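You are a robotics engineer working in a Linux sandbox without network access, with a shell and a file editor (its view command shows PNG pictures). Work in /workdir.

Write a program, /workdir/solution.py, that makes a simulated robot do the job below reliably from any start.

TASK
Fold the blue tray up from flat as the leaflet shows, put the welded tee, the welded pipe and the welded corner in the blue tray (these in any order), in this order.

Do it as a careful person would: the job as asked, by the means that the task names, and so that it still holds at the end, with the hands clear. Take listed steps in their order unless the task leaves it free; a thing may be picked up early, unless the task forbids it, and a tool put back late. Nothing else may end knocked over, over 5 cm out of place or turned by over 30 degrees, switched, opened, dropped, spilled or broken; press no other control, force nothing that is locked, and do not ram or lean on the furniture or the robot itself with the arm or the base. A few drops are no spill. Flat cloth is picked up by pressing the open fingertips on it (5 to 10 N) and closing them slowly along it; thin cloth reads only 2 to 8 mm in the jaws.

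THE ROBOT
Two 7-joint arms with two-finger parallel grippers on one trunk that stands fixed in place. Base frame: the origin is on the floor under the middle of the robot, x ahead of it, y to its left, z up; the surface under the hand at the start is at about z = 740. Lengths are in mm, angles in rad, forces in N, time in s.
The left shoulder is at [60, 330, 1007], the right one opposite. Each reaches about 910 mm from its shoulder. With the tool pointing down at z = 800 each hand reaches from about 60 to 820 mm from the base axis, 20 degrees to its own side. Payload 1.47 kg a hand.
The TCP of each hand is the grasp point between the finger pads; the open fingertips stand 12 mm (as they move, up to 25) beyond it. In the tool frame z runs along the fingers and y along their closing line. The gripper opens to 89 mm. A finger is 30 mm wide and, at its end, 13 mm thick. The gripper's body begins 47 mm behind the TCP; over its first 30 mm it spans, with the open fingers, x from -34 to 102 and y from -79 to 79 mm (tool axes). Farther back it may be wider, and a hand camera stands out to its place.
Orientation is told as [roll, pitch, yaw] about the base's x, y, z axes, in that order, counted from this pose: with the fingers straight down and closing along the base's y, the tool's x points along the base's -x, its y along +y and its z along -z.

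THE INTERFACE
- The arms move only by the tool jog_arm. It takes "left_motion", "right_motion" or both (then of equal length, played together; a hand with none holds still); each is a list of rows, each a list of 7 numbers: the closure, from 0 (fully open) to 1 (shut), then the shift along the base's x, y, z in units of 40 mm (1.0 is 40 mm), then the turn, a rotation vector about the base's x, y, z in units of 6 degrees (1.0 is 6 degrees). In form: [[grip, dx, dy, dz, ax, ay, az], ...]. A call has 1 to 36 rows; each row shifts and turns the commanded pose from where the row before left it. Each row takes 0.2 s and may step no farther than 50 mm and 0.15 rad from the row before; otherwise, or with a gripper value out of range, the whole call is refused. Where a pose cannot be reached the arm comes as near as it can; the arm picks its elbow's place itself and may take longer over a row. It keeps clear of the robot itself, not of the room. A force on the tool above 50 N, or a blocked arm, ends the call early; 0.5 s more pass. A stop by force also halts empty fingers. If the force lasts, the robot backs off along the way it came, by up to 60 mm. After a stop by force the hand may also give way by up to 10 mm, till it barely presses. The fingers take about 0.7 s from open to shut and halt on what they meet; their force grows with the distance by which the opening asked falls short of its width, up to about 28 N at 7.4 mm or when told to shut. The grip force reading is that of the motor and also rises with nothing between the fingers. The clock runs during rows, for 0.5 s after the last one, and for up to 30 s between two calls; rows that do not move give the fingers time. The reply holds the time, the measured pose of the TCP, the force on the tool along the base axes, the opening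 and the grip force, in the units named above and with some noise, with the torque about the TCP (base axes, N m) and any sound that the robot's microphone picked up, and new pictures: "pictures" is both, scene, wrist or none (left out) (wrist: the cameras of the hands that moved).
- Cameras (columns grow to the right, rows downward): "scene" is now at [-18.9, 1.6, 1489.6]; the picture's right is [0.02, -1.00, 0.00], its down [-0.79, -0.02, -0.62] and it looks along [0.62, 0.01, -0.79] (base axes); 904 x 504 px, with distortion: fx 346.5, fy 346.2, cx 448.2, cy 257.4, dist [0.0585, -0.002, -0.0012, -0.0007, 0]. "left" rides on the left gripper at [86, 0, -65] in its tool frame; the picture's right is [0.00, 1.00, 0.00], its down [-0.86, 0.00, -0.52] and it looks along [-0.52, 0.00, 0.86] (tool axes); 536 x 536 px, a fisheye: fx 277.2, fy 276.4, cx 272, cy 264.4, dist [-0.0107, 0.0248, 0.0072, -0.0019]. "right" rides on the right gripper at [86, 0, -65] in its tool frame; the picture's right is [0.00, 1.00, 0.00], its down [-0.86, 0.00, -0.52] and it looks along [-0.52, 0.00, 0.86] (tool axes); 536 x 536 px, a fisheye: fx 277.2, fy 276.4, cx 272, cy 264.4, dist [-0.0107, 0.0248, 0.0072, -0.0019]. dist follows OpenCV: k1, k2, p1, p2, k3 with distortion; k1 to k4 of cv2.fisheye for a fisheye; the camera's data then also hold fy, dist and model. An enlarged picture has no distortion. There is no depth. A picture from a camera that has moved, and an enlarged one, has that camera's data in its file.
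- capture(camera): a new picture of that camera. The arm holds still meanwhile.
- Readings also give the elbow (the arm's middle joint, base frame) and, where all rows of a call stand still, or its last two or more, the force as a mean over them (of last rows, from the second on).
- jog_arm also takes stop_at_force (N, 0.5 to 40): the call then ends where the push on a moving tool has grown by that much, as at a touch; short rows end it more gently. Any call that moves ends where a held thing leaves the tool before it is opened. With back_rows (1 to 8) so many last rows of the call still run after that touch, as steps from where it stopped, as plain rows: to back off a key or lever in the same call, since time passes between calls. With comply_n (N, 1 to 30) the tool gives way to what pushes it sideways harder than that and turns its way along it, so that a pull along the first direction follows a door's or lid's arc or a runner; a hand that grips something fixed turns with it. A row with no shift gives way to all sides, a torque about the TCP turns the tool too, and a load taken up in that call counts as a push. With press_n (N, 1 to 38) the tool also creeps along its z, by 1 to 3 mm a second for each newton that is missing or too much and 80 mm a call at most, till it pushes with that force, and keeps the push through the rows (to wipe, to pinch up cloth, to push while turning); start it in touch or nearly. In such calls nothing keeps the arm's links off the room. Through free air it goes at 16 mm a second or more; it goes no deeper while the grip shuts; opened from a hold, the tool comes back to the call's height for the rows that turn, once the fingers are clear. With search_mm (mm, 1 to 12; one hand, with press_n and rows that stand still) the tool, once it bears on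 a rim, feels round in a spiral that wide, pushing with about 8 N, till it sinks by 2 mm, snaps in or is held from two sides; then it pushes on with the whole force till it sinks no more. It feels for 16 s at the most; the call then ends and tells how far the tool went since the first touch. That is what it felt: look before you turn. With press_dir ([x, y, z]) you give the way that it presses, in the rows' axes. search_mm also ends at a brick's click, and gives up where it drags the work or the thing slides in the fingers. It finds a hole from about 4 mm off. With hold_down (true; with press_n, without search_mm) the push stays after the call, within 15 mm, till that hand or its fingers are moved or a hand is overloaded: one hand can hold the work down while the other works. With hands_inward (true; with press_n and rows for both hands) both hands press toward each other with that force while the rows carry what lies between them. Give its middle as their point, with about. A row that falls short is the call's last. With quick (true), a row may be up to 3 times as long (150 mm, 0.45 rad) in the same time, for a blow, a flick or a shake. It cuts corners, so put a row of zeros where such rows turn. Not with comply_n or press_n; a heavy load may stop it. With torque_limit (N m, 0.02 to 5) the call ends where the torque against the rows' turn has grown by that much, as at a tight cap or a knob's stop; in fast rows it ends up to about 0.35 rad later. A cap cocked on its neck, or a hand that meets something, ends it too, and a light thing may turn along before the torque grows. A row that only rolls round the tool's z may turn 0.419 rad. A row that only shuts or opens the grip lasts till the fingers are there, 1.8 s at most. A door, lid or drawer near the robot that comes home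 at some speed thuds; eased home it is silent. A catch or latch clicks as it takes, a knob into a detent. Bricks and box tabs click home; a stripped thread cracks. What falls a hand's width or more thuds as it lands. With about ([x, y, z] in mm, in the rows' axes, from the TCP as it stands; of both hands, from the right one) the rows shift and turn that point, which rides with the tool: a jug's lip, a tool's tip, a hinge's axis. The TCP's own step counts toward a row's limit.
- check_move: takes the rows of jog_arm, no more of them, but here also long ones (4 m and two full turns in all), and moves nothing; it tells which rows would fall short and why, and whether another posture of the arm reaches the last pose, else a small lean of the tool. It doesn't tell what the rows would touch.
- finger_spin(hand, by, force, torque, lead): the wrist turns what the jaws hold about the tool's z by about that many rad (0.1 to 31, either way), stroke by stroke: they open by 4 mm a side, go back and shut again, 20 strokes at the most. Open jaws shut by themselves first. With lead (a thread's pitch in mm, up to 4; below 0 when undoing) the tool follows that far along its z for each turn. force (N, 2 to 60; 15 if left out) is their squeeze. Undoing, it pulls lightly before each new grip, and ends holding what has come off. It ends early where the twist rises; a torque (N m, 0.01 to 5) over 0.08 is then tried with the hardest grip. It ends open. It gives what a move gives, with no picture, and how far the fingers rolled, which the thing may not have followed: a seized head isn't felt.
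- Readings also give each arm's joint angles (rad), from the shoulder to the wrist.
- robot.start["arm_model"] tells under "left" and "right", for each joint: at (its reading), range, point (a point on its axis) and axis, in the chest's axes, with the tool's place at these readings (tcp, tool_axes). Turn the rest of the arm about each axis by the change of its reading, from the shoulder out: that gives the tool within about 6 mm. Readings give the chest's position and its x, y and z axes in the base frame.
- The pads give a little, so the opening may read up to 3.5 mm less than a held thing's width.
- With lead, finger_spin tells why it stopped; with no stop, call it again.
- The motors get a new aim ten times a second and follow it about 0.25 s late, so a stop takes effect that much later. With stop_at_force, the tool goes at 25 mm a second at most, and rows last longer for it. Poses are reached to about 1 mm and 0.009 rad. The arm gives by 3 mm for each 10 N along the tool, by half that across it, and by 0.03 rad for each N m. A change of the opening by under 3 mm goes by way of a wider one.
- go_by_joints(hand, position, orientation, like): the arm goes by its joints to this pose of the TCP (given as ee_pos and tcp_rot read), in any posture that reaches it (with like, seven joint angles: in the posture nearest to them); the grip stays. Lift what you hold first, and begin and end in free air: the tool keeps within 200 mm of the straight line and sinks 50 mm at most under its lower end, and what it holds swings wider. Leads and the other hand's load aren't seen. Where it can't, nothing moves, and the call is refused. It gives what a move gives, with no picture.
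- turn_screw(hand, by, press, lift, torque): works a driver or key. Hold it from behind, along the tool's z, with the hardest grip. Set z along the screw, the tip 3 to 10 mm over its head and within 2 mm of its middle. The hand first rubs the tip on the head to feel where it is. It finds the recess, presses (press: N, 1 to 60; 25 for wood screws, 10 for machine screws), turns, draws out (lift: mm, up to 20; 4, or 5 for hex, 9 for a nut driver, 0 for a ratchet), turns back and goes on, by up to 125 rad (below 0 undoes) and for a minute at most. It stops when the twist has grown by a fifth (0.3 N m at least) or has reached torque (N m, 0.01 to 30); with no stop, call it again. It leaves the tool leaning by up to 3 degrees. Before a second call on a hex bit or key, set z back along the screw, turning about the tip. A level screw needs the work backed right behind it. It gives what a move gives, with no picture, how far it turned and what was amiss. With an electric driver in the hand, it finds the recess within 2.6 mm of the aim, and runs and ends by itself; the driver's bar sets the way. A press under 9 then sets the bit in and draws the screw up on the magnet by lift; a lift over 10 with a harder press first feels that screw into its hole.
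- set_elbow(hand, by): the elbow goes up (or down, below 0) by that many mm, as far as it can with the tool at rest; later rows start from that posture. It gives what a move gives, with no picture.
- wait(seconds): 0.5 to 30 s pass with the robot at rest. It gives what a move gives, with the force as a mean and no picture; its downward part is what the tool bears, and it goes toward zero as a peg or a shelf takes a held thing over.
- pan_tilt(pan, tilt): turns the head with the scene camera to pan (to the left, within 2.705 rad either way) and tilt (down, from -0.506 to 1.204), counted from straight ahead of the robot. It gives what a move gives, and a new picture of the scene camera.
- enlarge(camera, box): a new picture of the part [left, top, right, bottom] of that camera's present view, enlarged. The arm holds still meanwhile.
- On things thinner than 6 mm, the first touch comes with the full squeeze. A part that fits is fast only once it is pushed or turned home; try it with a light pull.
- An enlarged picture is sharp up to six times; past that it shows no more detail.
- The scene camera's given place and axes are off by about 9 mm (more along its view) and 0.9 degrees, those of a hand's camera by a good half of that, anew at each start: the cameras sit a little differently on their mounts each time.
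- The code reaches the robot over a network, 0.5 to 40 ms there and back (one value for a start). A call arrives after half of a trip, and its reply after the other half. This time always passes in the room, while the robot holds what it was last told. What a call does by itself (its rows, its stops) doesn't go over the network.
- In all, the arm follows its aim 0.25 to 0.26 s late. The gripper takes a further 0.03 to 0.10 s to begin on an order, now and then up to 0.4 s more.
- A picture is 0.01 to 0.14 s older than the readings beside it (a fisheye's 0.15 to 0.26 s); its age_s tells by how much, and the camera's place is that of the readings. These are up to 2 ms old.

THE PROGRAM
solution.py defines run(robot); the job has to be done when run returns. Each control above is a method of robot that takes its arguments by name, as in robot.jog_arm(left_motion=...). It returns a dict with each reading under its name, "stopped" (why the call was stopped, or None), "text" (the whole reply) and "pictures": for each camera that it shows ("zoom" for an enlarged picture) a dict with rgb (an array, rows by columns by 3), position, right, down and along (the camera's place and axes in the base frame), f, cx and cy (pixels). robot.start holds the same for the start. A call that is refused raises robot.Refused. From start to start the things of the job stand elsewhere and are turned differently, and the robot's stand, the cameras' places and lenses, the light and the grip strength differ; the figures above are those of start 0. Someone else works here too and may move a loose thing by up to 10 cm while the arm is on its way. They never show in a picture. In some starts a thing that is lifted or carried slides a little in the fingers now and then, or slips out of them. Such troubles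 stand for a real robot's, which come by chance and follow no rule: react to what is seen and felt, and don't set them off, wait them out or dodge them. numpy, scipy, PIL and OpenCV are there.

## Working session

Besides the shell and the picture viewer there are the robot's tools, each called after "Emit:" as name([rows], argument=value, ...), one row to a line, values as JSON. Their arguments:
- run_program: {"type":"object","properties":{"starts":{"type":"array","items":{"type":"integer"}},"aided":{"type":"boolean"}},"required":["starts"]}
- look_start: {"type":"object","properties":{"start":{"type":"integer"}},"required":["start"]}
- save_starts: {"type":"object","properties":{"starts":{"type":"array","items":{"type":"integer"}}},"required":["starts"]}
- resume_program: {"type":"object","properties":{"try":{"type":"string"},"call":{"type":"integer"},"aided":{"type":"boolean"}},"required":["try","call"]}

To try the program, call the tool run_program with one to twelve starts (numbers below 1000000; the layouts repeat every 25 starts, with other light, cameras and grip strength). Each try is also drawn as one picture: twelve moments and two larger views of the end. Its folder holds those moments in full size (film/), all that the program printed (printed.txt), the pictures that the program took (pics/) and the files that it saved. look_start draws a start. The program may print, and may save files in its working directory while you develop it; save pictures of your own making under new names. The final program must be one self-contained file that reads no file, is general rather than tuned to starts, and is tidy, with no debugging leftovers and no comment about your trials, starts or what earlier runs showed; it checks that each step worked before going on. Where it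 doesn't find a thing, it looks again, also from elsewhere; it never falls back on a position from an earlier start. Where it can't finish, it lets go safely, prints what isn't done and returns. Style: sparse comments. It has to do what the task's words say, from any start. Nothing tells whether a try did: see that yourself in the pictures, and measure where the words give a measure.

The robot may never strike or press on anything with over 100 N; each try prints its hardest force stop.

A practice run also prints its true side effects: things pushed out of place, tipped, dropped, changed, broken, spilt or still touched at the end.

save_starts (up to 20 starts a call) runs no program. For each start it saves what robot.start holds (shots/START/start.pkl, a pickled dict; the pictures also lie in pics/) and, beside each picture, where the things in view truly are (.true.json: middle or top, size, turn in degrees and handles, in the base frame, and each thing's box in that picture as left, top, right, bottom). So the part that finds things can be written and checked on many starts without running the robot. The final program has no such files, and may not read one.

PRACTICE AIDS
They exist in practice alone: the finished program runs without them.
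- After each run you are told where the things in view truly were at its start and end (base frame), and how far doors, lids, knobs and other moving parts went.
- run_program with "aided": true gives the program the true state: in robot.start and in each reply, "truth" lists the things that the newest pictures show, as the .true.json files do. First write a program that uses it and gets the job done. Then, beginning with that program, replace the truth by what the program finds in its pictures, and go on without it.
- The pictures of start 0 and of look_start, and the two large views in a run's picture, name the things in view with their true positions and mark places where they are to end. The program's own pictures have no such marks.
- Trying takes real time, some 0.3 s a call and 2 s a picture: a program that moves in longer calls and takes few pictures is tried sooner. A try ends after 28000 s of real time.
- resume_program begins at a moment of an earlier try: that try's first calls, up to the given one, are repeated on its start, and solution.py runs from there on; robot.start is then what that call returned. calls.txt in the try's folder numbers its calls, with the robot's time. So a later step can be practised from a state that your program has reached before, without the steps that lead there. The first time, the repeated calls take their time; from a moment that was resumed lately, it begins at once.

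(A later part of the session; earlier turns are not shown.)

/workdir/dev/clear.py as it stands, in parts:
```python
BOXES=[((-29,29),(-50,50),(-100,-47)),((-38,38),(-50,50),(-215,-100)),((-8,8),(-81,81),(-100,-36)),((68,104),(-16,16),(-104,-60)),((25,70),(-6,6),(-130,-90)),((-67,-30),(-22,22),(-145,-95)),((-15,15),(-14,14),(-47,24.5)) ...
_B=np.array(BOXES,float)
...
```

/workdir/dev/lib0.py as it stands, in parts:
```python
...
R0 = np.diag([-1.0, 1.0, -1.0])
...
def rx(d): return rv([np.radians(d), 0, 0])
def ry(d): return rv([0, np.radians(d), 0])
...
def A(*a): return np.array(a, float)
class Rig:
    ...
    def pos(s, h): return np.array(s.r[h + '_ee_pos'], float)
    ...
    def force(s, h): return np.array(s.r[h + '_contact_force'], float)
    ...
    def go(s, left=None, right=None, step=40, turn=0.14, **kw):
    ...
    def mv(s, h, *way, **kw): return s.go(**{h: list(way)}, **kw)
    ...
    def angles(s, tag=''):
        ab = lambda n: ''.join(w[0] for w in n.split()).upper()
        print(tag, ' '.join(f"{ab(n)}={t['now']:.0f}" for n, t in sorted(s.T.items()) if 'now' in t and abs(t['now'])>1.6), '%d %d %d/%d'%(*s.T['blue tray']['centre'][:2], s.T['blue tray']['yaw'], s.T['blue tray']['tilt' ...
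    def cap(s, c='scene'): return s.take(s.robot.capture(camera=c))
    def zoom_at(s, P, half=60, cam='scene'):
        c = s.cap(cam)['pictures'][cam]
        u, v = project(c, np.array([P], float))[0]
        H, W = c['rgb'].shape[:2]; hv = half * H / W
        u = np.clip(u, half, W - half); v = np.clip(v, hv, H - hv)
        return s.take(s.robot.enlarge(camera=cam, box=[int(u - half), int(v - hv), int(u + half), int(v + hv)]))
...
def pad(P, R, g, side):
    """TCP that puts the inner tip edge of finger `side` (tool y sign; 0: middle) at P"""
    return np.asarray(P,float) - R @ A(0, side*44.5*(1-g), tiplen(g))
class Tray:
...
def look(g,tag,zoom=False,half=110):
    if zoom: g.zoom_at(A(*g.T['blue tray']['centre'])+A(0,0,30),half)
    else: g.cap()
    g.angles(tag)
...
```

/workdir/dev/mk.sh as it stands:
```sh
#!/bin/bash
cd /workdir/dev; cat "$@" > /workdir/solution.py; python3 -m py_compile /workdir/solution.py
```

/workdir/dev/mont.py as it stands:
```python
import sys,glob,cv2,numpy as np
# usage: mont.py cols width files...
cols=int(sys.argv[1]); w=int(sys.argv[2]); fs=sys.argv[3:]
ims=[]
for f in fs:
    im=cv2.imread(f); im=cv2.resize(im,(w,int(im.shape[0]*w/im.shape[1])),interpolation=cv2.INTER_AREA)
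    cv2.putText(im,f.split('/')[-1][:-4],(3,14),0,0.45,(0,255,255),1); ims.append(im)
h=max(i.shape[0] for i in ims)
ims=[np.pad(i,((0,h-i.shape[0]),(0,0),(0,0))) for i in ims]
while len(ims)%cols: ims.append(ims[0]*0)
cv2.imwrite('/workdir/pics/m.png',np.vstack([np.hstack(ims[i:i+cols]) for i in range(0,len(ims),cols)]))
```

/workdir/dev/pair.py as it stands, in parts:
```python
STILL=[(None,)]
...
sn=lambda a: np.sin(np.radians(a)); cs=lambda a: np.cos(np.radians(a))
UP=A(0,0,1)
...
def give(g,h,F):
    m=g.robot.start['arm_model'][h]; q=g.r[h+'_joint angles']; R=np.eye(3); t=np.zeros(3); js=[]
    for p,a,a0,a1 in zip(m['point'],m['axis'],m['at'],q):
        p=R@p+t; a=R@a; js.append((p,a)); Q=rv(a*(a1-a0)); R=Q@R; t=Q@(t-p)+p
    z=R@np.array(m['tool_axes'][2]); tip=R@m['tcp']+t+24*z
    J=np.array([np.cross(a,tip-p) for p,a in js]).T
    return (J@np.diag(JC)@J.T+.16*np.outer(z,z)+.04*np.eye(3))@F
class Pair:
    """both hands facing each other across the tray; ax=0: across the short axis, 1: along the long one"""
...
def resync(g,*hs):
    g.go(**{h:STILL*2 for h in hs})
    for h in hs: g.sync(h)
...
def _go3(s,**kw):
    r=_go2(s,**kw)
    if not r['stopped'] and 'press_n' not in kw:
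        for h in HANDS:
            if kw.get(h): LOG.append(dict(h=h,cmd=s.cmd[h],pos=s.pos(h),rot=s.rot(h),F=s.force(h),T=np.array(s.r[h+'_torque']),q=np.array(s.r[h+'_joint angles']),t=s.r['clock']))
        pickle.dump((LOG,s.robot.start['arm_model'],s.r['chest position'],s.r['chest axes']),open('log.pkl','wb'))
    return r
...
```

View /workdir/pics/m.png

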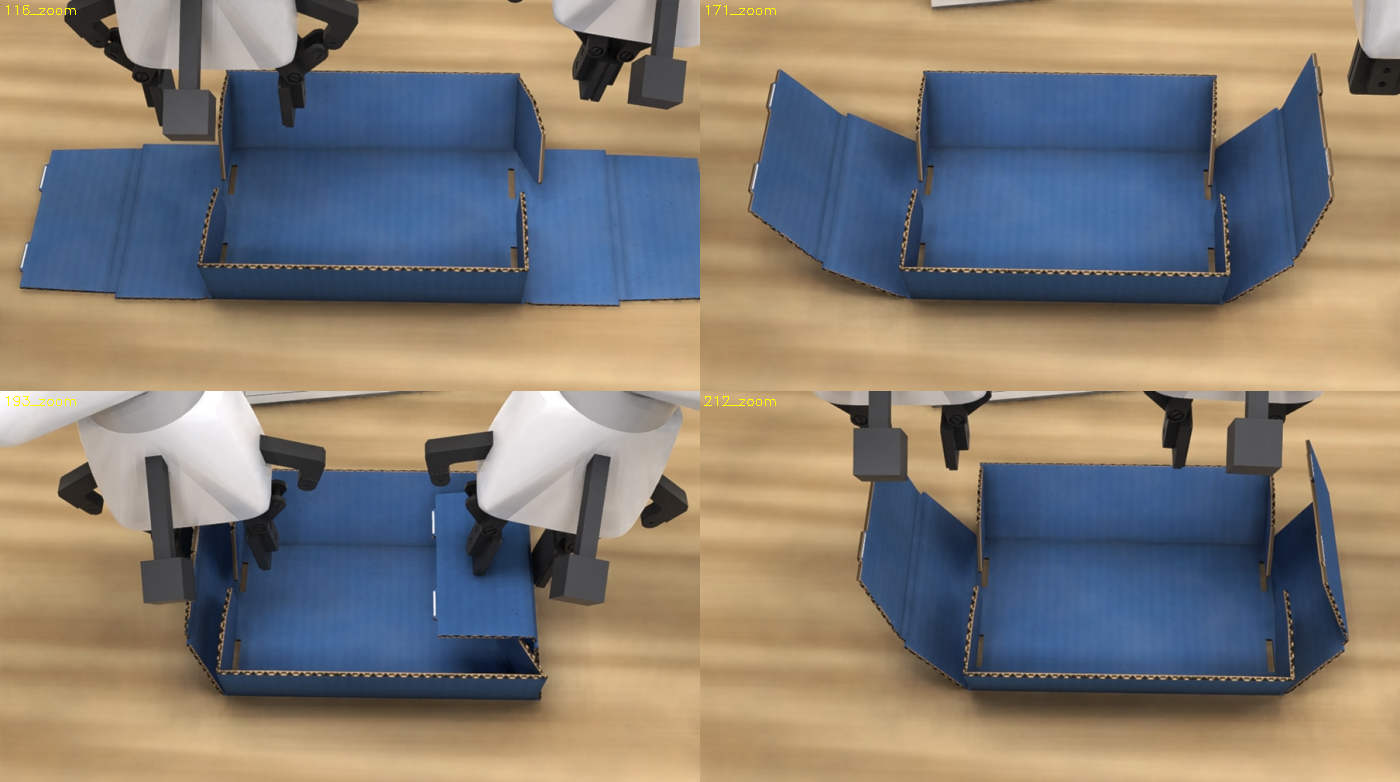

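```bash
cd /workdir; cat > dev/ends.py <<'E'
ARM=pickle.load(open('/workdir/shots/7/start.pkl','rb'))['arm_model']
def dirn(a): return A(cs(a),sn(a))
def pin(g,h,t,n=20,y=22,lean=20):
    e=1 if h=='left' else -1; R=t.R@rx(-e*lean)@R0
    P=lambda z: t(0,e*y,z)-R@A(0,e*8,24.5)
    g.mv(h,(P(130),R,1)); g.mv(h,(P(14),)); resync(g,h)
    g.mv(h,(P(3),),(P(3)-give(g,h,UP*n),),*STILL*3,step=4); print('pin',g.force(h))
    return P
def flap_lift(g,w,t,top=50):
    p=Pair(g,t,1); u=p.u[w]
    g.mv(w,p.pose(w,253,120)); g.mv(w,p.pose(w,253,8)); resync(g,w); z=-.5
    for i in range(6):
        g.mv(w,*[p.pose(w,253,z,1,0,3)]*4,step=5)
        if p.F(w)[1]>2: break
        z-=2.5
    p.z0[w]+=p.at(w)[1]
    r=131
    for i in range(6):
        g.mv(w,*[p.pose(w,108+r,0,1,7,1.5)]*3,step=4); S=p.F(w)[0]; print(' bite',r,p.at(w),p.F(w))
        if abs(S-7)<2: break
        r+=np.clip((S-7)*.5,-2.5,2.5)
    for ga in (3,7,12,18,25,33,42,top):
        S,V=7*cs(ga)+1.4*sn(ga),7*sn(ga)-1.4*cs(ga)
        g.mv(w,*[p.pose(w,108+r*cs(ga),r*sn(ga),1,S,V)]*3,step=5)
        F=np.array(p.F(w)); Fr=F@dirn(ga); r+=np.clip((Fr-7)*.4,-2,2)
        g.cap(w); g.angles('%d r %.1f Fr %.1f Ft %.1f'%(ga,r,Fr,F@dirn(ga-90)))
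    g.mv(w,*[p.pose(w,108+(r+d)*cs(ga),(r+d)*sn(ga)-dz,1) for ga,d,dz in ((top-10,1,0),(top-20,2,0),(top-27,3,2),(top-27,25,2))],p.pose(w,260,140),step=8)
    look(g,'lifted')
def chain(th,al,d):
    return A(0,1.5)+63.5*dirn(th)+7*dirn(th+(al-th)*.45)+d*dirn(al)
def hook(g,w,t):
    e=1 if w=='left' else -1
    def pose(th,al,d=55,c=1):
        u,z=chain(th,al,d); return t(0,e*(108+u),z),t.R@rx(-e*(90-al))@R0,c
    def log(tag): g.cap(w); g.angles(f"{tag} {g.force(w)} w {g.r[w+'_gripper_width']}")
    g.mv(w,pose(8,50,140,.35)); resync(g,w); g.mv(w,pose(8,50,55,.35),step=20); log('at')
    g.mv(w,pose(8,50),*STILL*4); log('grip')
    g.mv(w,*[pose(8,a) for a in (60,70,80,90)],*STILL*2,step=8); log(90)
    g.mv(w,*[pose(8,a) for a in (100,110,118)],*STILL*2,step=8); log(118)
    g.mv(w,*[pose(th,116) for th in (20,35,50,65)],*STILL*2,step=8); log('raised')
    g.mv(w,pose(50,102),pose(35,88),*STILL*2,step=8); log('back')
    g.mv(w,pose(35,88,55,.5),*STILL*2,pose(35,88,130,.5)); look(g,'hooked',1)
def roll(g,h,t):
    e=1 if h=='left' else -1
    def pose(u,z,w,lam,F=(0,0)):
        R=t.R@rx(-e*lam)@R0; c=1-w/89
        return pad(t(0,e*(108+u),z),R,c,-e)-give(g,h,t.R@A(0,e*F[0],F[1])),R,c
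    def at(th,al,lam,V=0,slack=0,d=38):
        u,z=chain(th,al,d)+1.5*dirn(al-90)
        k=al-180+lam
        if k<0: u,z=A(u,z)-13*sn(k)*dirn(al-90)
        w=(1.5+z*cs(th)/sn(th)-u)/(cs(lam)+sn(lam)*cs(th)/sn(th)) if th>80 else 62
        return pose(u,z,min(w+slack,62),lam,(0,V))
    def log(tag,pic=0):
        g.cap(h)
        if pic: g.zoom_at(t(0,e*60,40),80)
        g.angles(f"{tag} {g.force(h)} w {g.r[h+'_gripper_width']}")
    g.mv(h,pose(105,150,62,0),pose(100,80,62,30)); resync(g,h)
    g.mv(h,at(35,88,30),at(48,108,30),at(60,128,30),*STILL*2,step=6); log(128)
    g.mv(h,at(73,147,30),at(85,165,30,1,8),*STILL*2,step=6); log(165,1)
    for a in ((85,180,30,2,2),(85,192,27,3),(85,205,22,4),(85,220,15,3),(86,235,8,2),(88,250,3,1),(90,262,0,1)):
        g.mv(h,at(*a),*STILL*2,step=3,turn=.04); log(a[1],a[1] in (205,250))
        if np.linalg.norm(g.force(h))>25: break
    else:
        g.mv(h,(t(0,e*104.5,48),None,1),*STILL*4,step=3); log('shut',1)
    g.mv(h,(None,None,.5),*STILL*3); g.mv(h,(g.cmd[h][0]+UP*110,)); log('free',1)
E
sed -i "s/m=g.robot.start\['arm_model'\]\[h\]/m=ARM[h]/; s/pickle.dump((LOG,s.robot.start\['arm_model'\]/pickle.dump((LOG,ARM/" dev/pair.py
cat > dev/e14.py <<'E'
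def run(robot):
    g = Rig(robot); g.cap(); t=Tray(g)
    g.mv('left',(A(480,260,880),))
    pin(g,'right',t); flap_lift(g,'left',t); hook(g,'left',t); roll(g,'left',t)
E
dev/mk.sh lib0.py clear.py pair.py ends.py e14.py; python3 - <<'E'
import pickle,pprint
d=pickle.load(open('/workdir/shots/7/start.pkl','rb'))['arm_model']
s=open('/workdir/dev/ends.py').read().split('\n',1)[1]
open('/workdir/dev/ends.py','w').write('ARM='+repr(d)+'\n'+s)
E
dev/mk.sh lib0.py clear.py pair.py ends.py e14.py
```

```text
(no output)
```

Emit:
resume_program(try="026_start7", call=97, aided=true)

```text
start 7: the program ran to its end; ended at 283 s after 83 calls; force stops 0; side effects: tray is still touched; picture: runs/028_start7/film.png
truly, at the start (base frame, mm): blue tray middle [565.0, 71.0, 741.0], turned -92.0 degrees; welded tee middle [566.0, 444.0, 758.0], turned -146.0 degrees; blue tray inside top [569.0, 71.0, 743.0], turned -92.0 degrees; welded pipe middle [515.0, -297.0, 760.0], turned 98.0 degrees; welded corner middle [431.0, -246.0, 758.0], turned -140.0 degrees; blue tray right front ear middle [463.0, -60.0, 741.0], turned to 0.0 degrees (shut 90.0, open 0.0); blue tray right inner wall middle [556.0, -138.0, 741.0], turned to 0.0 degrees (shut 90.0, open 0.0); blue tray right wall top middle [558.0, -103.0, 741.0], turned to 0.0 degrees (shut 90.0, open 0.0); blue tray left front ear middle [474.0, 210.0, 741.0], turned to 0.0 degrees (shut 90.0, open 0.0); blue tray right outer wall middle [559.0, -69.0, 741.0], turned to 0.0 degrees (shut 90.0, open 0.0); blue tray front wall middle [467.0, 75.0, 741.0], turned to 0.0 degrees (shut 90.0, open 0.0); blue tray left outer wall middle [570.0, 211.0, 741.0], turned to 0.0 degrees (shut 90.0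, open 0.0); blue tray left wall top middle [572.0, 246.0, 741.0], turned to 0.0 degrees (shut 90.0, open 0.0); blue tray left inner wall middle [573.0, 280.0, 741.0], turned to 0.0 degrees (shut 90.0, open 0.0); blue tray right back ear middle [656.0, -67.0, 741.0], turned to 0.0 degrees (shut 90.0, open 0.0); blue tray left back ear middle [667.0, 202.0, 741.0], turned to 0.0 degrees (shut 90.0, open 0.0)
truly, at the end (base frame, mm): blue tray middle [510.0, 54.0, 741.0], turned -90.0 degrees; welded tee middle [566.0, 444.0, 758.0], turned -146.0 degrees; blue tray inside top [514.0, 54.0, 743.0], turned -90.0 degrees; welded pipe middle [515.0, -297.0, 760.0], turned 98.0 degrees; welded corner middle [431.0, -246.0, 758.0], turned -140.0 degrees; blue tray front wall middle [437.0, 54.0, 772.0], turned to 77.2 degrees (shut 90.0, open 0.0); blue tray back wall middle [589.0, 55.0, 771.0], turned to 66.7 degrees (shut 90.0, open 0.0); blue tray right front ear middle [467.0, -50.0, 778.0], turned to 90.7 degrees (shut 90.0, open 0.0); blue tray right back ear middle [563.0, -57.0, 781.0], turned to 77.1 degrees (shut 90.0, open 0.0); blue tray right outer wall middle [511.0, -86.0, 742.0], turned to 0.1 degrees (shut 90.0, open 0.0); blue tray left back ear middle [561.0, 160.0, 781.0], turned to 88.9 degrees (shut 90.0, open 0.0); blue tray left front ear middle [466.0, 160.0, 778.0], turned to 88.8 degrees (shut 90.0, open 0.0); blue tray right wall top middle [511.0, -121.0, 742.0], turned to 0.0 degrees (shut 90.0, open 0.0); blue tray left outer wall middle [509.0, 194.0, 742.0], turned to 0.2 degrees (shut 90.0, open 0.0); blue tray left wall top middle [509.0, 229.0, 742.0], turned to 2.4 degrees (shut 90.0, open 0.0); blue tray left inner wall middle [509.0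, 263.0, 743.0], turned to -1.5 degrees (shut 90.0, open 0.0)
truly, parts that move: blue tray right front ear turns from 90 (shut) to 0 (open) degrees: 0 at the start, -4.3 to 152.8 on the way, 90.7 at the end; blue tray right inner wall turns from 90 (shut) to 0 (open) degrees: 0 at the start, 0 to 0 on the way, -0 at the end; blue tray right wall top turns from 90 (shut) to 0 (open) degrees: 0 at the start, 0 to 0.1 on the way, 0 at the end; blue tray left front ear turns from 90 (shut) to 0 (open) degrees: 0 at the start, -4.3 to 157.6 on the way, 88.8 at the end; blue tray right outer wall turns from 90 (shut) to 0 (open) degrees: 0 at the start, 0 to 0.1 on the way, 0.1 at the end; blue tray front wall turns from 90 (shut) to 0 (open) degrees: 0 at the start, 0 to 137.8 on the way, 77.2 at the end; blue tray left outer wall turns from 90 (shut) to 0 (open) degrees: 0 at the start, 0 to 10.8 on the way, 0.2 at the end; blue tray left wall top turns from 90 (shut) to 0 (open) degrees: 0 at the start, 0 to 14.1 on the way, 2.4 at the end
r 130.7 Fr 6.2 Ft -0.1 BW=67 FW=77 LBE=92 LFE=93 LOW=2 RBE=77 RFE=91 510 54 -90/0
7 r 129.8 Fr 4.8 Ft -0.1 BW=67 FW=77 LBE=92 LFE=93 LIW=3 LOW=3 LWT=4 RBE=77 RFE=91 510 54 -90/0
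12 r 128.9 Fr 4.7 Ft 0.8 BW=67 FW=77 LBE=92 LFE=93 LIW=6 LOW=5 LWT=7 RBE=77 RFE=91 510 54 -90/0
18 r 128.1 Fr 5.0 Ft 1.4 BW=67 FW=77 LBE=92 LFE=93 LIW=10 LOW=7 LWT=11 RBE=77 RFE=91 510 54 -90/0
25 r 127.2 Fr 4.6 Ft 1.5 BW=67 FW=77 LBE=92 LFE=93 LIW=13 LOW=11 LWT=14 RBE=77 RFE=91 510 54 -90/0
33 r 125.2 Fr -0.1 Ft 0.3 BW=67 FW=77 LBE=92 LFE=93 LWT=2 RBE=77 RFE=91 510 54 -90/0
42 r 123.2 Fr 0.8 Ft -0.4 BW=67 FW=77 LBE=92 LFE=93 LWT=2 RBE=77 RFE=91 510 54 -90/0
50 r 121.2 Fr 0.2 Ft 0.4 BW=67 FW=77 LBE=92 LFE=93 LWT=2 RBE=77 RFE=91 510 54 -90/0
lifted BW=67 FW=77 LBE=92 LFE=93 LWT=2 RBE=77 RFE=91 510 54 -90/0
at [ 0.2 -0.2 -0.1] w 58.5 BW=67 FW=77 LBE=92 LFE=93 LWT=2 RBE=77 RFE=91 510 54 -90/0
grip [-0.3 -0.4 -0.1] w 0.1 BW=67 FW=77 LBE=92 LFE=93 LWT=2 RBE=77 RFE=91 510 54 -90/0
90 [ 1.1 -0.8  0.1] w 0.1 BW=67 FW=77 LBE=92 LFE=93 LWT=2 RBE=77 RFE=91 510 54 -90/0
   !! hand gap 9
118 [ 0.3 -0.2 -1. ] w 0.1 BW=67 FW=77 LBE=92 LFE=93 LWT=2 RBE=77 RFE=91 510 54 -90/0
   !! hand gap 0
raised [ 1.  -0.6 -0.2] w 0.1 BW=67 FW=77 LBE=92 LFE=93 LWT=2 RBE=77 RFE=91 510 54 -90/0
   !! hand gap 8
back [ 0.4 -0.9 -0.7] w 0.1 BW=67 FW=77 LBE=92 LFE=93 LWT=2 RBE=77 RFE=91 510 54 -90/0
hooked BW=67 FW=77 LBE=92 LFE=93 LWT=2 RBE=77 RFE=91 510 54 -90/0
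128 [ 0.2 -1.1  0.4] w 62.4 BW=67 FW=77 LBE=92 LFE=93 LWT=2 RBE=77 RFE=91 510 54 -90/0
165 [-0.3 -0.3  1.1] w 55.3 BW=67 FW=77 LBE=92 LFE=93 LWT=2 RBE=77 RFE=91 510 54 -90/0
180 [0.3 0.5 0.8] w 51.3 BW=67 FW=77 LBE=92 LFE=93 LWT=2 RBE=77 RFE=91 510 54 -90/0
192 [ 0.3 -0.7  0. ] w 47.1 BW=67 FW=77 LBE=92 LFE=93 LWT=2 RBE=77 RFE=91 510 54 -90/0
205 [ 0.  -0.1  0. ] w 43.3 BW=67 FW=77 LBE=92 LFE=93 LWT=2 RBE=77 RFE=91 510 54 -90/0
   !! hand gap 12
220 [ 0.8 -0.5  0.5] w 36.2 BW=67 FW=77 LBE=92 LFE=93 LWT=2 RBE=77 RFE=91 510 54 -90/0
   !! hand gap 2
235 [0.  0.6 0.7] w 29.3 BW=67 FW=77 LBE=92 LFE=93 LWT=2 RBE=77 RFE=91 510 54 -90/0
   !! hand gap 0
250 [-0.6  0.8  0.6] w 21.3 BW=67 FW=77 LBE=92 LFE=93 LWT=2 RBE=77 RFE=91 510 54 -90/0
   !! hand gap 0
262 [ 0.3 -0.3 -0.1] w 15.2 BW=67 FW=77 LBE=92 LFE=93 LWT=2 RBE=77 RFE=91 510 54 -90/0
   !! hand gap 0
shut [-3.6  0.   9.9] w 3.1 BW=67 FW=77 LBE=89 LFE=89 LWT=2 RBE=77 RFE=91 510 54 -90/0
   !! hand gap 0
   !! hand gap 4
free [-0.7  0.1 -0.5] w 44.0 BW=67 FW=77 LBE=89 LFE=89 LWT=2 RBE=77 RFE=91 510 54 -90/0
```

```bash
cd /workdir; head -12 runs/028_start7/printed.txt; sed -n 123,130p runs/026_start7/calls.txt
python3 - <<'E'
import re
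s=open('/workdir/dev/ends.py').read()
s=s[:s.index('def flap_lift')]+'''def chain(th,al,d):
    return A(0,1.5)+63.5*dirn(th)+7*dirn(th+(al-th)*np.interp(al-th,(90,180),(.28,.5)))+d*dirn(al)
def roll(g,h,t,T=10):
    e=1 if h=='left' else -1
    def pose(u,z,w,lam,F=(0,0)):
        R=t.R@rx(-e*lam)@R0; c=1-w/89
        return pad(t(0,e*(108+u),z),R,c,-e)-give(g,h,t.R@A(0,e*F[0],F[1])),R,c
    def push(th,al,lam,S=3):
        u,z=chain(th,al,60.5)+1.5*dirn(al-90)-11*dirn(max(al,90-lam))+T*dirn(-lam)
        return pose(u,max(z,1),62,lam,(S,0))
    def at(th,al,lam,V=0,slack=0,d=38):
        u,z=chain(th,al,d)+1.5*dirn(al-90)
        w=(1.5+z*cs(th)/sn(th)-u)/(cs(lam)+sn(lam)*cs(th)/sn(th))
        return pose(u,z,min(w+slack,62),lam,(0,V))
    def log(tag,pic=0):
        g.cap(h)
        if pic: g.zoom_at(t(0,e*60,40),80)
        g.angles(f"{tag} {g.force(h)} w {g.r[h+'_gripper_width']}")
    g.mv(h,pose(155,130,62,0),pose(155,20,62,0)); resync(g,h)
    g.mv(h,pose(153,1,62,0),push(0,12,0,0),push(0,20,0,5),push(0,30,0,5),*STILL*2,step=5); log(30)
    g.mv(h,push(0,42,0,4),push(0,55,0),push(1,70,0),*STILL*2,step=6); log(70)
    g.mv(h,push(10,80,0),push(20,90,3),push(35,106,10),*STILL*2,step=6); log(106)
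    g.mv(h,push(50,122,18,2),push(65,139,25,2),*STILL*2,step=6); log(139)
    g.mv(h,push(74,150,30,1),at(82,165,30,1,8,39),*STILL*2,step=6); log(165,1)
    for a in ((84,180,30,2,2),(85,192,27,3),(85,205,22,4),(85,220,15,3),(86,235,8,2),(88,250,3,1),(90,262,0,1)):
        g.mv(h,at(*a),*STILL*2,step=3,turn=.04); log(a[1],a[1] in (205,250))
        if np.linalg.norm(g.force(h))>25: break
    else:
        g.mv(h,(t(0,e*104.5,48),None,1),*STILL*4,step=3); log('shut',1)
    g.mv(h,(None,None,.5),*STILL*3); g.mv(h,(g.cmd[h][0]+UP*110,)); log('free',1)
'''
s=s.replace('y=22,lean=20','y=30,lean=24')
open('/workdir/dev/ends.py','w').write(s)
s=open('/workdir/dev/clear.py').read()
s=s.replace('(-81,81)','(-62,62)'); open('/workdir/dev/clear.py','w').write(s)
s=open('/workdir/dev/lib0.py').read()
s=s.replace("""print(tag, ' '.join(f"{ab(n)}={t['now']:.0f}" for n, t in sorted(s.T.items()) if 'now' in t and abs(t['now'])>1.6),""",
"""old=s.__dict__.setdefault('old',{}); new={ab(n):round(t['now']) for n,t in sorted(s.T.items()) if 'now' in t}; ch={k:v for k,v in new.items() if abs(v-old.get(k,0))>1}; old.update(ch)
        print(tag, ' '.join(f"{k}={v}" for k,v in ch.items()),""")
open('/workdir/dev/lib0.py','w').write(s)
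E
cat > dev/e14.py <<'E'
def run(robot):
    g = Rig(robot); g.cap(); t=Tray(g); look(g,'start')
    g.go(left=[(g.pos('left')+UP*130,)],right=[(g.pos('right')+UP*130,)])
    pin(g,'right',t); look(g,'pinned'); t=Tray(g); roll(g,'left',t)
E
dev/mk.sh lib0.py clear.py pair.py ends.py e14.py
```

```text
  > taken
pin [ 3.6  3.7 14.1]
 bite 131 (np.float64(237.7071241755096), np.float64(0.06936555801212307)) (np.float64(5.4), np.float64(3.0))
3 r 130.7 Fr 6.2 Ft -0.1 BW=67 FW=77 LBE=92 LFE=93 LOW=2 RBE=77 RFE=91 510 54 -90/0
7 r 129.8 Fr 4.8 Ft -0.1 BW=67 FW=77 LBE=92 LFE=93 LIW=3 LOW=3 LWT=4 RBE=77 RFE=91 510 54 -90/0
12 r 128.9 Fr 4.7 Ft 0.8 BW=67 FW=77 LBE=92 LFE=93 LIW=6 LOW=5 LWT=7 RBE=77 RFE=91 510 54 -90/0
18 r 128.1 Fr 5.0 Ft 1.4 BW=67 FW=77 LBE=92 LFE=93 LIW=10 LOW=7 LWT=11 RBE=77 RFE=91 510 54 -90/0
25 r 127.2 Fr 4.6 Ft 1.5 BW=67 FW=77 LBE=92 LFE=93 LIW=13 LOW=11 LWT=14 RBE=77 RFE=91 510 54 -90/0
33 r 125.2 Fr -0.1 Ft 0.3 BW=67 FW=77 LBE=92 LFE=93 LWT=2 RBE=77 RFE=91 510 54 -90/0
42 r 123.2 Fr 0.8 Ft -0.4 BW=67 FW=77 LBE=92 LFE=93 LWT=2 RBE=77 RFE=91 510 54 -90/0
50 r 121.2 Fr 0.2 Ft 0.4 BW=67 FW=77 LBE=92 LFE=93 LWT=2 RBE=77 RFE=91 510 54 -90/0
lifted BW=67 FW=77 LBE=92 LFE=93 LWT=2 RBE=77 RFE=91 510 54 -90/0
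123 220.4 s jog_arm
124 220.4 s capture
125 220.5 s capture
126 223.6 s jog_arm
127 223.6 s capture
128 224.7 s jog_arm
129 227.0 s jog_arm
130 227.1 s capture
```

Emit:
resume_program(try="026_start7", call=127, aided=true)

```text
start 7: the program ran to its end; ended at 265 s after 39 calls; force stops 0; side effects: tray is still touched; picture: runs/029_start7/film.png
truly, at the start (base frame, mm): blue tray middle [565.0, 71.0, 741.0], turned -92.0 degrees; welded tee middle [566.0, 444.0, 758.0], turned -146.0 degrees; blue tray inside top [569.0, 71.0, 743.0], turned -92.0 degrees; welded pipe middle [515.0, -297.0, 760.0], turned 98.0 degrees; welded corner middle [431.0, -246.0, 758.0], turned -140.0 degrees; blue tray right front ear middle [463.0, -60.0, 741.0], turned to 0.0 degrees (shut 90.0, open 0.0); blue tray right inner wall middle [556.0, -138.0, 741.0], turned to 0.0 degrees (shut 90.0, open 0.0); blue tray right wall top middle [558.0, -103.0, 741.0], turned to 0.0 degrees (shut 90.0, open 0.0); blue tray left front ear middle [474.0, 210.0, 741.0], turned to 0.0 degrees (shut 90.0, open 0.0); blue tray right outer wall middle [559.0, -69.0, 741.0], turned to 0.0 degrees (shut 90.0, open 0.0); blue tray front wall middle [467.0, 75.0, 741.0], turned to 0.0 degrees (shut 90.0, open 0.0); blue tray left outer wall middle [570.0, 211.0, 741.0], turned to 0.0 degrees (shut 90.0, open 0.0); blue tray left wall top middle [572.0, 246.0, 741.0], turned to 0.0 degrees (shut 90.0, open 0.0); blue tray left inner wall middle [573.0, 280.0, 741.0], turned to 0.0 degrees (shut 90.0, open 0.0); blue tray right back ear middle [656.0, -67.0, 741.0], turned to 0.0 degrees (shut 90.0, open 0.0); blue tray left back ear middle [667.0, 202.0, 741.0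], turned to 0.0 degrees (shut 90.0, open 0.0)
truly, at the end (base frame, mm): blue tray middle [511.0, 57.0, 741.0], turned -90.0 degrees; welded tee middle [566.0, 444.0, 758.0], turned -146.0 degrees; blue tray inside top [515.0, 57.0, 743.0], turned -90.0 degrees; welded pipe middle [515.0, -297.0, 760.0], turned 98.0 degrees; welded corner middle [431.0, -246.0, 758.0], turned -140.0 degrees; blue tray front wall middle [436.0, 56.0, 772.0], turned to 73.8 degrees (shut 90.0, open 0.0); blue tray back wall middle [588.0, 57.0, 771.0], turned to 70.3 degrees (shut 90.0, open 0.0); blue tray right front ear middle [465.0, -50.0, 779.0], turned to 87.9 degrees (shut 90.0, open 0.0); blue tray left inner wall middle [510.0, 198.0, 828.0], turned to 50.4 degrees (shut 90.0, open 0.0); blue tray right back ear middle [561.0, -55.0, 780.0], turned to 77.2 degrees (shut 90.0, open 0.0); blue tray right outer wall middle [512.0, -83.0, 742.0], turned to 0.1 degrees (shut 90.0, open 0.0); blue tray left wall top middle [510.0, 205.0, 795.0], turned to 1.4 degrees (shut 90.0, open 0.0); blue tray left back ear middle [559.0, 161.0, 780.0], turned to 92.1 degrees (shut 90.0, open 0.0); blue tray left front ear middle [464.0, 159.0, 779.0], turned to 94.0 degrees (shut 90.0, open 0.0); blue tray right wall top middle [512.0, -118.0, 742.0], turned to -0.2 degrees (shut 90.0, open 0.0); blue tray left outer wall middle [510.0, 184.0, 767.0], turned to 53.4 degrees (shut 90.0, open 0.0)
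truly, parts that move: blue tray right front ear turns from 90 (shut) to 0 (open) degrees: 0 at the start, 0 to 90.9 on the way, 87.9 at the end; blue tray right inner wall turns from 90 (shut) to 0 (open) degrees: 0 at the start, 0 to 32 on the way, 11.2 at the end; blue tray right wall top turns from 90 (shut) to 0 (open) degrees: 0 at the start, -0.2 to 13.6 on the way, -0.2 at the end; blue tray left front ear turns from 90 (shut) to 0 (open) degrees: 0 at the start, 0 to 130.6 on the way, 94 at the end; blue tray right outer wall turns from 90 (shut) to 0 (open) degrees: 0 at the start, -0.1 to 1.9 on the way, 0.1 at the end; blue tray front wall turns from 90 (shut) to 0 (open) degrees: 0 at the start, 0 to 77.2 on the way, 73.8 at the end; blue tray left outer wall turns from 90 (shut) to 0 (open) degrees: 0 at the start, -0.1 to 98.1 on the way, 53.4 at the end; blue tray left wall top turns from 90 (shut) to 0 (open) degrees: 0 at the start, -0.1 to 14.9 on the way, 1.4 at the end
  > taken
start FW=77 LBE=92 LFE=93 LIW=10 RBE=77 RFE=91 RIW=11 512 57 -90/0
pin [ 5.4  2.9 18.8]
pinned BW=67 RFE=89 512 57 -90/0
30 [0.8 3.  1.2] w 62.2 LIW=16 LOW=3 LWT=5 511 57 -90/0
70 [-0.1  3.6  1.4] w 63.1 LIW=34 LOW=9 LWT=15 511 56 -90/0
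106 [-0.3  1.5 -0.2] w 62.5 LIW=59 LOW=34 LWT=13 511 56 -90/0
139 [0.5 0.5 1.7] w 62.5 LIW=64 LOW=64 511 56 -90/0
165 [0.1 0.5 1.1] w 54.3 LIW=74 LOW=80 511 56 -90/0
180 [0.1 0.3 5.2] w 49.4 LIW=84 LOW=82 LWT=11 511 56 -90/0
192 [-2.2 -3.1 13.7] w 48.6 LIW=87 LOW=87 LWT=8 511 56 -90/0
205 [-3.1 -8.  22.5] w 44.7 BW=70 LBE=117 LFE=106 LIW=89 LOW=94 LWT=5 511 56 -90/0
220 [ -4.9 -14.2  30.8] w 43.0 BW=73 LBE=125 LFE=131 LIW=91 LOW=97 LWT=3 511 57 -90/0
free [-0.4  1.1 -0.2] w 44.1 BW=70 FW=74 LBE=92 LFE=94 LIW=50 LOW=53 LWT=1 511 57 -90/0
```

```bash
cd /workdir; cat >> dev/ends.py <<'E'
def tuck(g,w,t,y=70,to=93):
    e=1 if w=='left' else -1; R=t.R@rx(-e*10)@R0
    for s in (1,-1):
        P=lambda a,z=48: (pad(t(s*(68+15+60*cs(a)),e*y,z),R,1,0),R,1)
        g.mv(w,P(55,110),P(55)); g.mv(w,P(to),*STILL,step=6); g.mv(w,P(75),step=2); g.mv(w,P(60),P(60,110)); look(g,'tuck')
E
cat > dev/e14.py <<'E'
def run(robot):
    g = Rig(robot); g.cap(); t=Tray(g); look(g,'start')
    g.go(left=[(g.pos('left')+UP*130,)],right=[(g.pos('right')+UP*130,)])
    pin(g,'right',t); look(g,'pinned'); t=Tray(g); tuck(g,'left',t); roll(g,'left',t)
E
dev/mk.sh lib0.py clear.py pair.py ends.py e14.py
```

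```text
(no output)
```

Emit:
resume_program(try="026_start7", call=127, aided=true)

```text
start 7: the program ran to its end; ended at 290 s after 62 calls; force stops 0; side effects: tray is still touched; tray right front ear is still touched; picture: runs/030_start7/film.png
truly, at the start (base frame, mm): blue tray middle [565.0, 71.0, 741.0], turned -92.0 degrees; welded tee middle [566.0, 444.0, 758.0], turned -146.0 degrees; blue tray inside top [569.0, 71.0, 743.0], turned -92.0 degrees; welded pipe middle [515.0, -297.0, 760.0], turned 98.0 degrees; welded corner middle [431.0, -246.0, 758.0], turned -140.0 degrees; blue tray right front ear middle [463.0, -60.0, 741.0], turned to 0.0 degrees (shut 90.0, open 0.0); blue tray right inner wall middle [556.0, -138.0, 741.0], turned to 0.0 degrees (shut 90.0, open 0.0); blue tray right wall top middle [558.0, -103.0, 741.0], turned to 0.0 degrees (shut 90.0, open 0.0); blue tray left front ear middle [474.0, 210.0, 741.0], turned to 0.0 degrees (shut 90.0, open 0.0); blue tray right outer wall middle [559.0, -69.0, 741.0], turned to 0.0 degrees (shut 90.0, open 0.0); blue tray front wall middle [467.0, 75.0, 741.0], turned to 0.0 degrees (shut 90.0, open 0.0); blue tray left outer wall middle [570.0, 211.0, 741.0], turned to 0.0 degrees (shut 90.0, open 0.0); blue tray left wall top middle [572.0, 246.0, 741.0], turned to 0.0 degrees (shut 90.0, open 0.0); blue tray left inner wall middle [573.0, 280.0, 741.0], turned to 0.0 degrees (shut 90.0, open 0.0); blue tray right back ear middle [656.0, -67.0, 741.0], turned to 0.0 degrees (shut 90.0, open 0.0); blue tray left back ear middle [667.0, 202.0, 741.0], turned to 0.0 degrees (shut 90.0, open 0.0)
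truly, at the end (base frame, mm): blue tray middle [511.0, 59.0, 741.0], turned -89.0 degrees; welded tee middle [566.0, 444.0, 758.0], turned -146.0 degrees; blue tray inside top [515.0, 59.0, 743.0], turned -89.0 degrees; welded pipe middle [515.0, -297.0, 760.0], turned 98.0 degrees; welded corner middle [431.0, -246.0, 758.0], turned -140.0 degrees; blue tray back wall middle [581.0, 60.0, 773.0], turned to 82.9 degrees (shut 90.0, open 0.0); blue tray front wall middle [440.0, 58.0, 773.0], turned to 82.2 degrees (shut 90.0, open 0.0); blue tray right front ear middle [471.0, -47.0, 776.0], turned to 88.3 degrees (shut 90.0, open 0.0); blue tray right back ear middle [553.0, -52.0, 775.0], turned to 77.3 degrees (shut 90.0, open 0.0); blue tray left inner wall middle [509.0, 179.0, 810.0], turned to 77.3 degrees (shut 90.0, open 0.0); blue tray right outer wall middle [512.0, -81.0, 742.0], turned to 0.1 degrees (shut 90.0, open 0.0); blue tray left wall top middle [509.0, 207.0, 794.0], turned to 28.2 degrees (shut 90.0, open 0.0); blue tray left back ear middle [550.0, 166.0, 775.0], turned to 87.5 degrees (shut 90.0, open 0.0); blue tray left front ear middle [469.0, 165.0, 776.0], turned to 87.5 degrees (shut 90.0, open 0.0); blue tray left outer wall middle [509.0, 187.0, 766.0], turned to 51.5 degrees (shut 90.0, open 0.0); blue tray right wall top middle [512.0, -116.0, 742.0], turned to -0.2 degrees (shut 90.0, open 0.0)
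truly, parts that move: blue tray right front ear turns from 90 (shut) to 0 (open) degrees: 0 at the start, 0 to 90.7 on the way, 88.3 at the end; blue tray right inner wall turns from 90 (shut) to 0 (open) degrees: 0 at the start, 0 to 11.3 on the way, 11.2 at the end; blue tray right wall top turns from 90 (shut) to 0 (open) degrees: 0 at the start, -0.2 to 0 on the way, -0.2 at the end; blue tray left front ear turns from 90 (shut) to 0 (open) degrees: 0 at the start, 0 to 95.7 on the way, 87.5 at the end; blue tray right outer wall turns from 90 (shut) to 0 (open) degrees: 0 at the start, -0.1 to 0.2 on the way, 0.1 at the end; blue tray front wall turns from 90 (shut) to 0 (open) degrees: 0 at the start, 0 to 92 on the way, 82.2 at the end; blue tray left outer wall turns from 90 (shut) to 0 (open) degrees: 0 at the start, -0.1 to 90.4 on the way, 51.5 at the end; blue tray left wall top turns from 90 (shut) to 0 (open) degrees: 0 at the start, -0.1 to 58.5 on the way, 28.2 at the end
  > taken
start FW=77 LBE=92 LFE=93 LIW=10 RBE=77 RFE=91 RIW=11 512 57 -90/0
pin [ 2.9  1.4 18.9]
pinned BW=67 RFE=89 511 57 -90/0
tuck BW=83 510 56 -89/0
tuck FW=82 510 56 -89/0
30 [1.5 1.7 0.2] w 62.6 LIW=16 LOW=3 LWT=5 510 56 -89/0
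70 [-0.5  3.2  1.1] w 63.1 LIW=33 LOW=8 LWT=15 510 56 -89/0
106 [-0.1  1.3  1. ] w 62.5 LIW=58 LOW=33 510 56 -89/0
139 [1.5 1.2 2. ] w 62.5 LIW=64 LOW=63 LWT=12 510 56 -89/0
165 [1.  1.5 1.7] w 54.8 LIW=72 LOW=80 510 56 -89/0
180 [0.2 0.4 2. ] w 49.1 LIW=88 510 56 -89/0
192 [1.1 0.2 2. ] w 46.0 LIW=97 LOW=82 510 56 -89/0
205 [-0.3 -0.8  5.2] w 42.7 LFE=96 LIW=108 LOW=86 LWT=10 510 56 -89/0
220 [-0.8 -2.5  2.7] w 36.6 FW=84 LFE=89 LIW=123 510 56 -89/0
235 [ 0.6 -3.2  0.8] w 29.1 LIW=137 LOW=90 510 56 -89/0
250 [ 0.9 -1.8  4.3] w 22.2 BW=85 LIW=134 LWT=21 510 57 -89/0
262 [-0.6  0.5  6. ] w 18.1 LIW=130 LWT=34 510 58 -89/0
shut [-2.8  3.7 11.8] w 8.9 LIW=121 LWT=58 510 58 -89/0
free [ 1.3 -0.1  0.6] w 44.1 BW=83 FW=82 LBE=88 LIW=77 LOW=52 LWT=28 511 59 -89/0
```

```bash
cd /workdir; ls runs/030_start7/pics/*zoom.png; tail -14 runs/030_start7/calls.txt; python3 dev/mont.py 2 700 $(ls runs/030_start7/pics/*zoom.png | tail -4)
```

```text
runs/030_start7/pics/191_zoom.png
runs/030_start7/pics/199_zoom.png
runs/030_start7/pics/208_zoom.png
runs/030_start7/pics/214_zoom.png
runs/030_start7/pics/219_zoom.png
176 282.9 s capture
177 282.9 s capture
178 282.9 s enlarge
179 284.3 s jog_arm
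180 284.3 s capture
181 286.5 s jog_arm
182 286.5 s capture
183 286.5 s capture
184 286.5 s enlarge
185 288.7 s jog_arm
186 289.8 s jog_arm
187 289.8 s capture
188 289.8 s capture
189 289.8 s enlarge
```

View /workdir/pics/m.png

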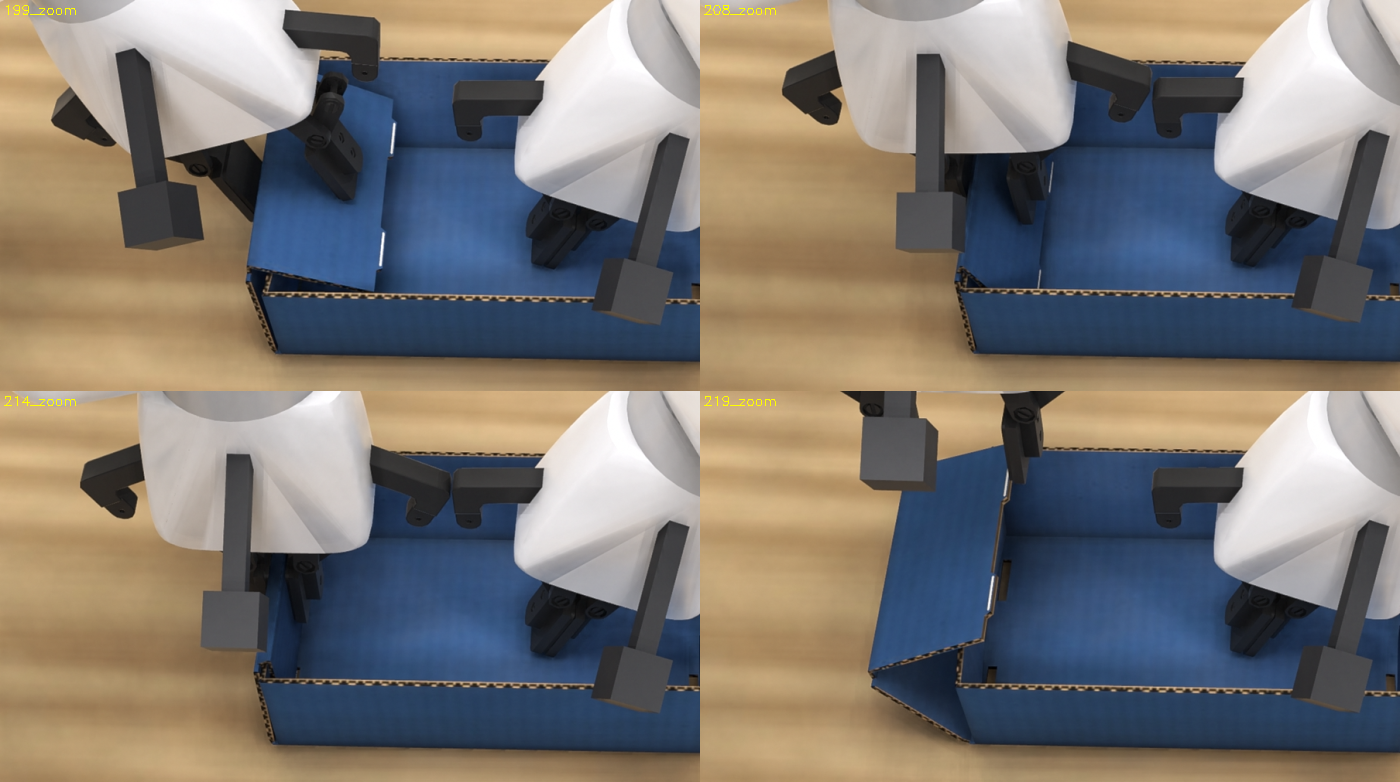

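```bash
cd /workdir; sed -i 's/(-62,62)/(-81,81)/' dev/clear.py; cat > dev/e15.py <<'E'
def run(robot):
    g = Rig(robot); g.cap(); t=Tray(g); look(g,'start'); h='left'; e=1
    def log(tag,pic=0):
        g.cap(h)
        if pic: g.zoom_at(t(0,e*60,40),80)
        g.angles(f"{tag} z {g.pos(h)[2]-740:.1f} {g.force(h)} w {g.r[h+'_gripper_width']}")
    R=t.R@ry(-22)@R0
    P=lambda z,w: (t(0,e*104.5,z)-R@A(15,0,24.5),R,1-w/89)
    g.mv(h,P(24,18),*STILL*2,step=4,turn=.05); log('tilt')
    g.mv(h,P(24,11),*STILL*3); log('w11',1)
    for z in (18,14,11,9,7,5,3,1,-1):
        g.mv(h,P(z,11),*STILL*2,step=2); log(z)
        if g.force(h)[2]>25: break
    log('pressed',1)
    g.mv(h,(None,None,1),*STILL*4); log('shut')
    g.mv(h,(g.cmd[h][0]+UP*5,),(None,None,.5),*STILL*3); g.mv(h,(g.cmd[h][0]+UP*110,)); log('free',1)
E
dev/mk.sh lib0.py clear.py pair.py ends.py e15.py
```

```text
(no output)
```

Emit:
resume_program(try="030_start7", call=180, aided=true)

```text
start 7: the program ran to its end; ended at 306 s after 37 calls; force stops 0; side effects: tray is still touched; picture: runs/031_start7/film.png
truly, at the start (base frame, mm): blue tray middle [565.0, 71.0, 741.0], turned -92.0 degrees; welded tee middle [566.0, 444.0, 758.0], turned -146.0 degrees; blue tray inside top [569.0, 71.0, 743.0], turned -92.0 degrees; welded pipe middle [515.0, -297.0, 760.0], turned 98.0 degrees; welded corner middle [431.0, -246.0, 758.0], turned -140.0 degrees; blue tray right front ear middle [463.0, -60.0, 741.0], turned to 0.0 degrees (shut 90.0, open 0.0); blue tray right inner wall middle [556.0, -138.0, 741.0], turned to 0.0 degrees (shut 90.0, open 0.0); blue tray right wall top middle [558.0, -103.0, 741.0], turned to 0.0 degrees (shut 90.0, open 0.0); blue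 tray left front ear middle [474.0, 210.0, 741.0], turned to 0.0 degrees (shut 90.0, open 0.0); blue tray right outer wall middle [559.0, -69.0, 741.0], turned to 0.0 degrees (shut 90.0, open 0.0); blue tray front wall middle [467.0, 75.0, 741.0], turned to 0.0 degrees (shut 90.0, open 0.0); blue tray left outer wall middle [570.0, 211.0, 741.0], turned to 0.0 degrees (shut 90.0, open 0.0); blue tray left wall top middle [572.0, 246.0, 741.0], turned to 0.0 degrees (shut 90.0, open 0.0); blue tray left inner wall middle [573.0, 280.0, 741.0], turned to 0.0 degrees (shut 90.0, open 0.0); blue tray right back ear middle [656.0, -67.0, 741.0], turned to 0.0 degrees (shut 90.0, open 0.0); blue tray left back ear middle [667.0, 202.0, 741.0], turned to 0.0 degrees (shut 90.0, open 0.0)
truly, at the end (base frame, mm): blue tray middle [514.0, 64.0, 741.0], turned -91.0 degrees; welded tee middle [566.0, 444.0, 758.0], turned -146.0 degrees; blue tray inside top [518.0, 64.0, 743.0], turned -91.0 degrees; welded pipe middle [515.0, -297.0, 760.0], turned 98.0 degrees; welded corner middle [431.0, -246.0, 758.0], turned -140.0 degrees; blue tray left inner wall middle [516.0, 181.0, 806.0], turned to 77.3 degrees (shut 90.0, open 0.0); blue tray right front ear middle [470.0, -45.0, 776.0], turned to 81.2 degrees (shut 90.0, open 0.0); blue tray front wall middle [443.0, 65.0, 773.0], turned to 82.1 degrees (shut 90.0, open 0.0); blue tray back wall middle [584.0, 62.0, 773.0], turned to 82.9 degrees (shut 90.0, open 0.0); blue tray right back ear middle [553.0, -48.0, 775.0], turned to 77.5 degrees (shut 90.0, open 0.0); blue tray left wall top middle [517.0, 211.0, 795.0], turned to 35.5 degrees (shut 90.0, open 0.0); blue tray right outer wall middle [511.0, -76.0, 742.0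], turned to 0.0 degrees (shut 90.0, open 0.0); blue tray left front ear middle [475.0, 171.0, 776.0], turned to 87.4 degrees (shut 90.0, open 0.0); blue tray left back ear middle [557.0, 169.0, 775.0], turned to 87.6 degrees (shut 90.0, open 0.0); blue tray left outer wall middle [516.0, 192.0, 766.0], turned to 51.9 degrees (shut 90.0, open 0.0); blue tray right wall top middle [510.0, -111.0, 742.0], turned to -0.2 degrees (shut 90.0, open 0.0)
truly, parts that move: blue tray right front ear turns from 90 (shut) to 0 (open) degrees: 0 at the start, 0 to 90.7 on the way, 81.2 at the end; blue tray right inner wall turns from 90 (shut) to 0 (open) degrees: 0 at the start, 0 to 11.3 on the way, 11.2 at the end; blue tray right wall top turns from 90 (shut) to 0 (open) degrees: 0 at the start, -0.2 to 0 on the way, -0.2 at the end; blue tray left front ear turns from 90 (shut) to 0 (open) degrees: 0 at the start, 0 to 95.7 on the way, 87.4 at the end; blue tray right outer wall turns from 90 (shut) to 0 (open) degrees: 0 at the start, -0.1 to 0.2 on the way, 0 at the end; blue tray front wall turns from 90 (shut) to 0 (open) degrees: 0 at the start, 0 to 92 on the way, 82.1 at the end; blue tray left outer wall turns from 90 (shut) to 0 (open) degrees: 0 at the start, -0.1 to 90.5 on the way, 51.9 at the end; blue tray left wall top turns from 90 (shut) to 0 (open) degrees: 0 at the start, -0.1 to 66.6 on the way, 35.5 at the end
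  > taken
start BW=85 FW=85 LBE=90 LFE=90 LIW=129 LOW=90 LWT=35 RBE=77 RFE=89 510 58 -89/0
   !! hand gap 1
tilt z 48.6 [0.3 2.1 0.9] w 19.4 LIW=127 LWT=39 RFE=82 513 64 -91/0
   !! hand gap 2
w11 z 48.7 [-0.8  4.9  1.8] w 13.1 LIW=124 LWT=49 513 62 -91/0
   !! hand gap 0
18 z 45.4 [-1.6  6.2  8.3] w 12.1 LIW=122 LWT=53 514 62 -91/0
   !! hand gap 1
14 z 38.1 [-0.3  2.8  0.7] w 14.7 LIW=125 LWT=49 514 62 -91/0
   !! hand gap 4
11 z 37.5 [-2.7  4.8  6.2] w 12.7 LIW=122 LWT=54 514 62 -91/0
   !! hand gap 4
9 z 35.7 [-1.1  4.8  5.6] w 12.7  514 62 -91/0
   !! hand gap 4
7 z 34.9 [-2.2  6.   7.9] w 12.6 LWT=56 514 62 -91/0
   !! hand gap 4
5 z 34.5 [-1.6  6.2 12.8] w 12.6 LIW=120 514 62 -91/0
   !! hand gap 5
3 z 33.9 [-2.   6.7 17. ] w 11.9 LWT=58 514 62 -91/0
   !! hand gap 6
1 z 33.6 [-3.1  6.6 19.9] w 11.9 BW=83 FW=83 LIW=118 514 62 -91/0
   !! hand gap 7
-1 z 32.9 [-6.6  8.4 26.2] w 12.7 LIW=113 LWT=64 514 62 -91/0
pressed z 32.9 [-6.6  8.4 26.2] w 12.7  514 62 -91/0
   !! hand gap 7
shut z 32.7 [-5.1 10.2 27.3] w 11.5 LWT=66 514 61 -91/0
   !! hand gap 4
   !! hand gap 4
free z 137.4 [0.2 0.5 0.8] w 44.9 LBE=88 LFE=87 LIW=77 LOW=52 LWT=36 514 64 -91/0
```

```bash
cd /workdir; python3 dev/mont.py 2 800 $(ls runs/031_start7/pics/*zoom.png | tail -3) $(ls runs/031_start7/pics/*left.png | tail -2 | head -1)
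```

```text
(no output)
```

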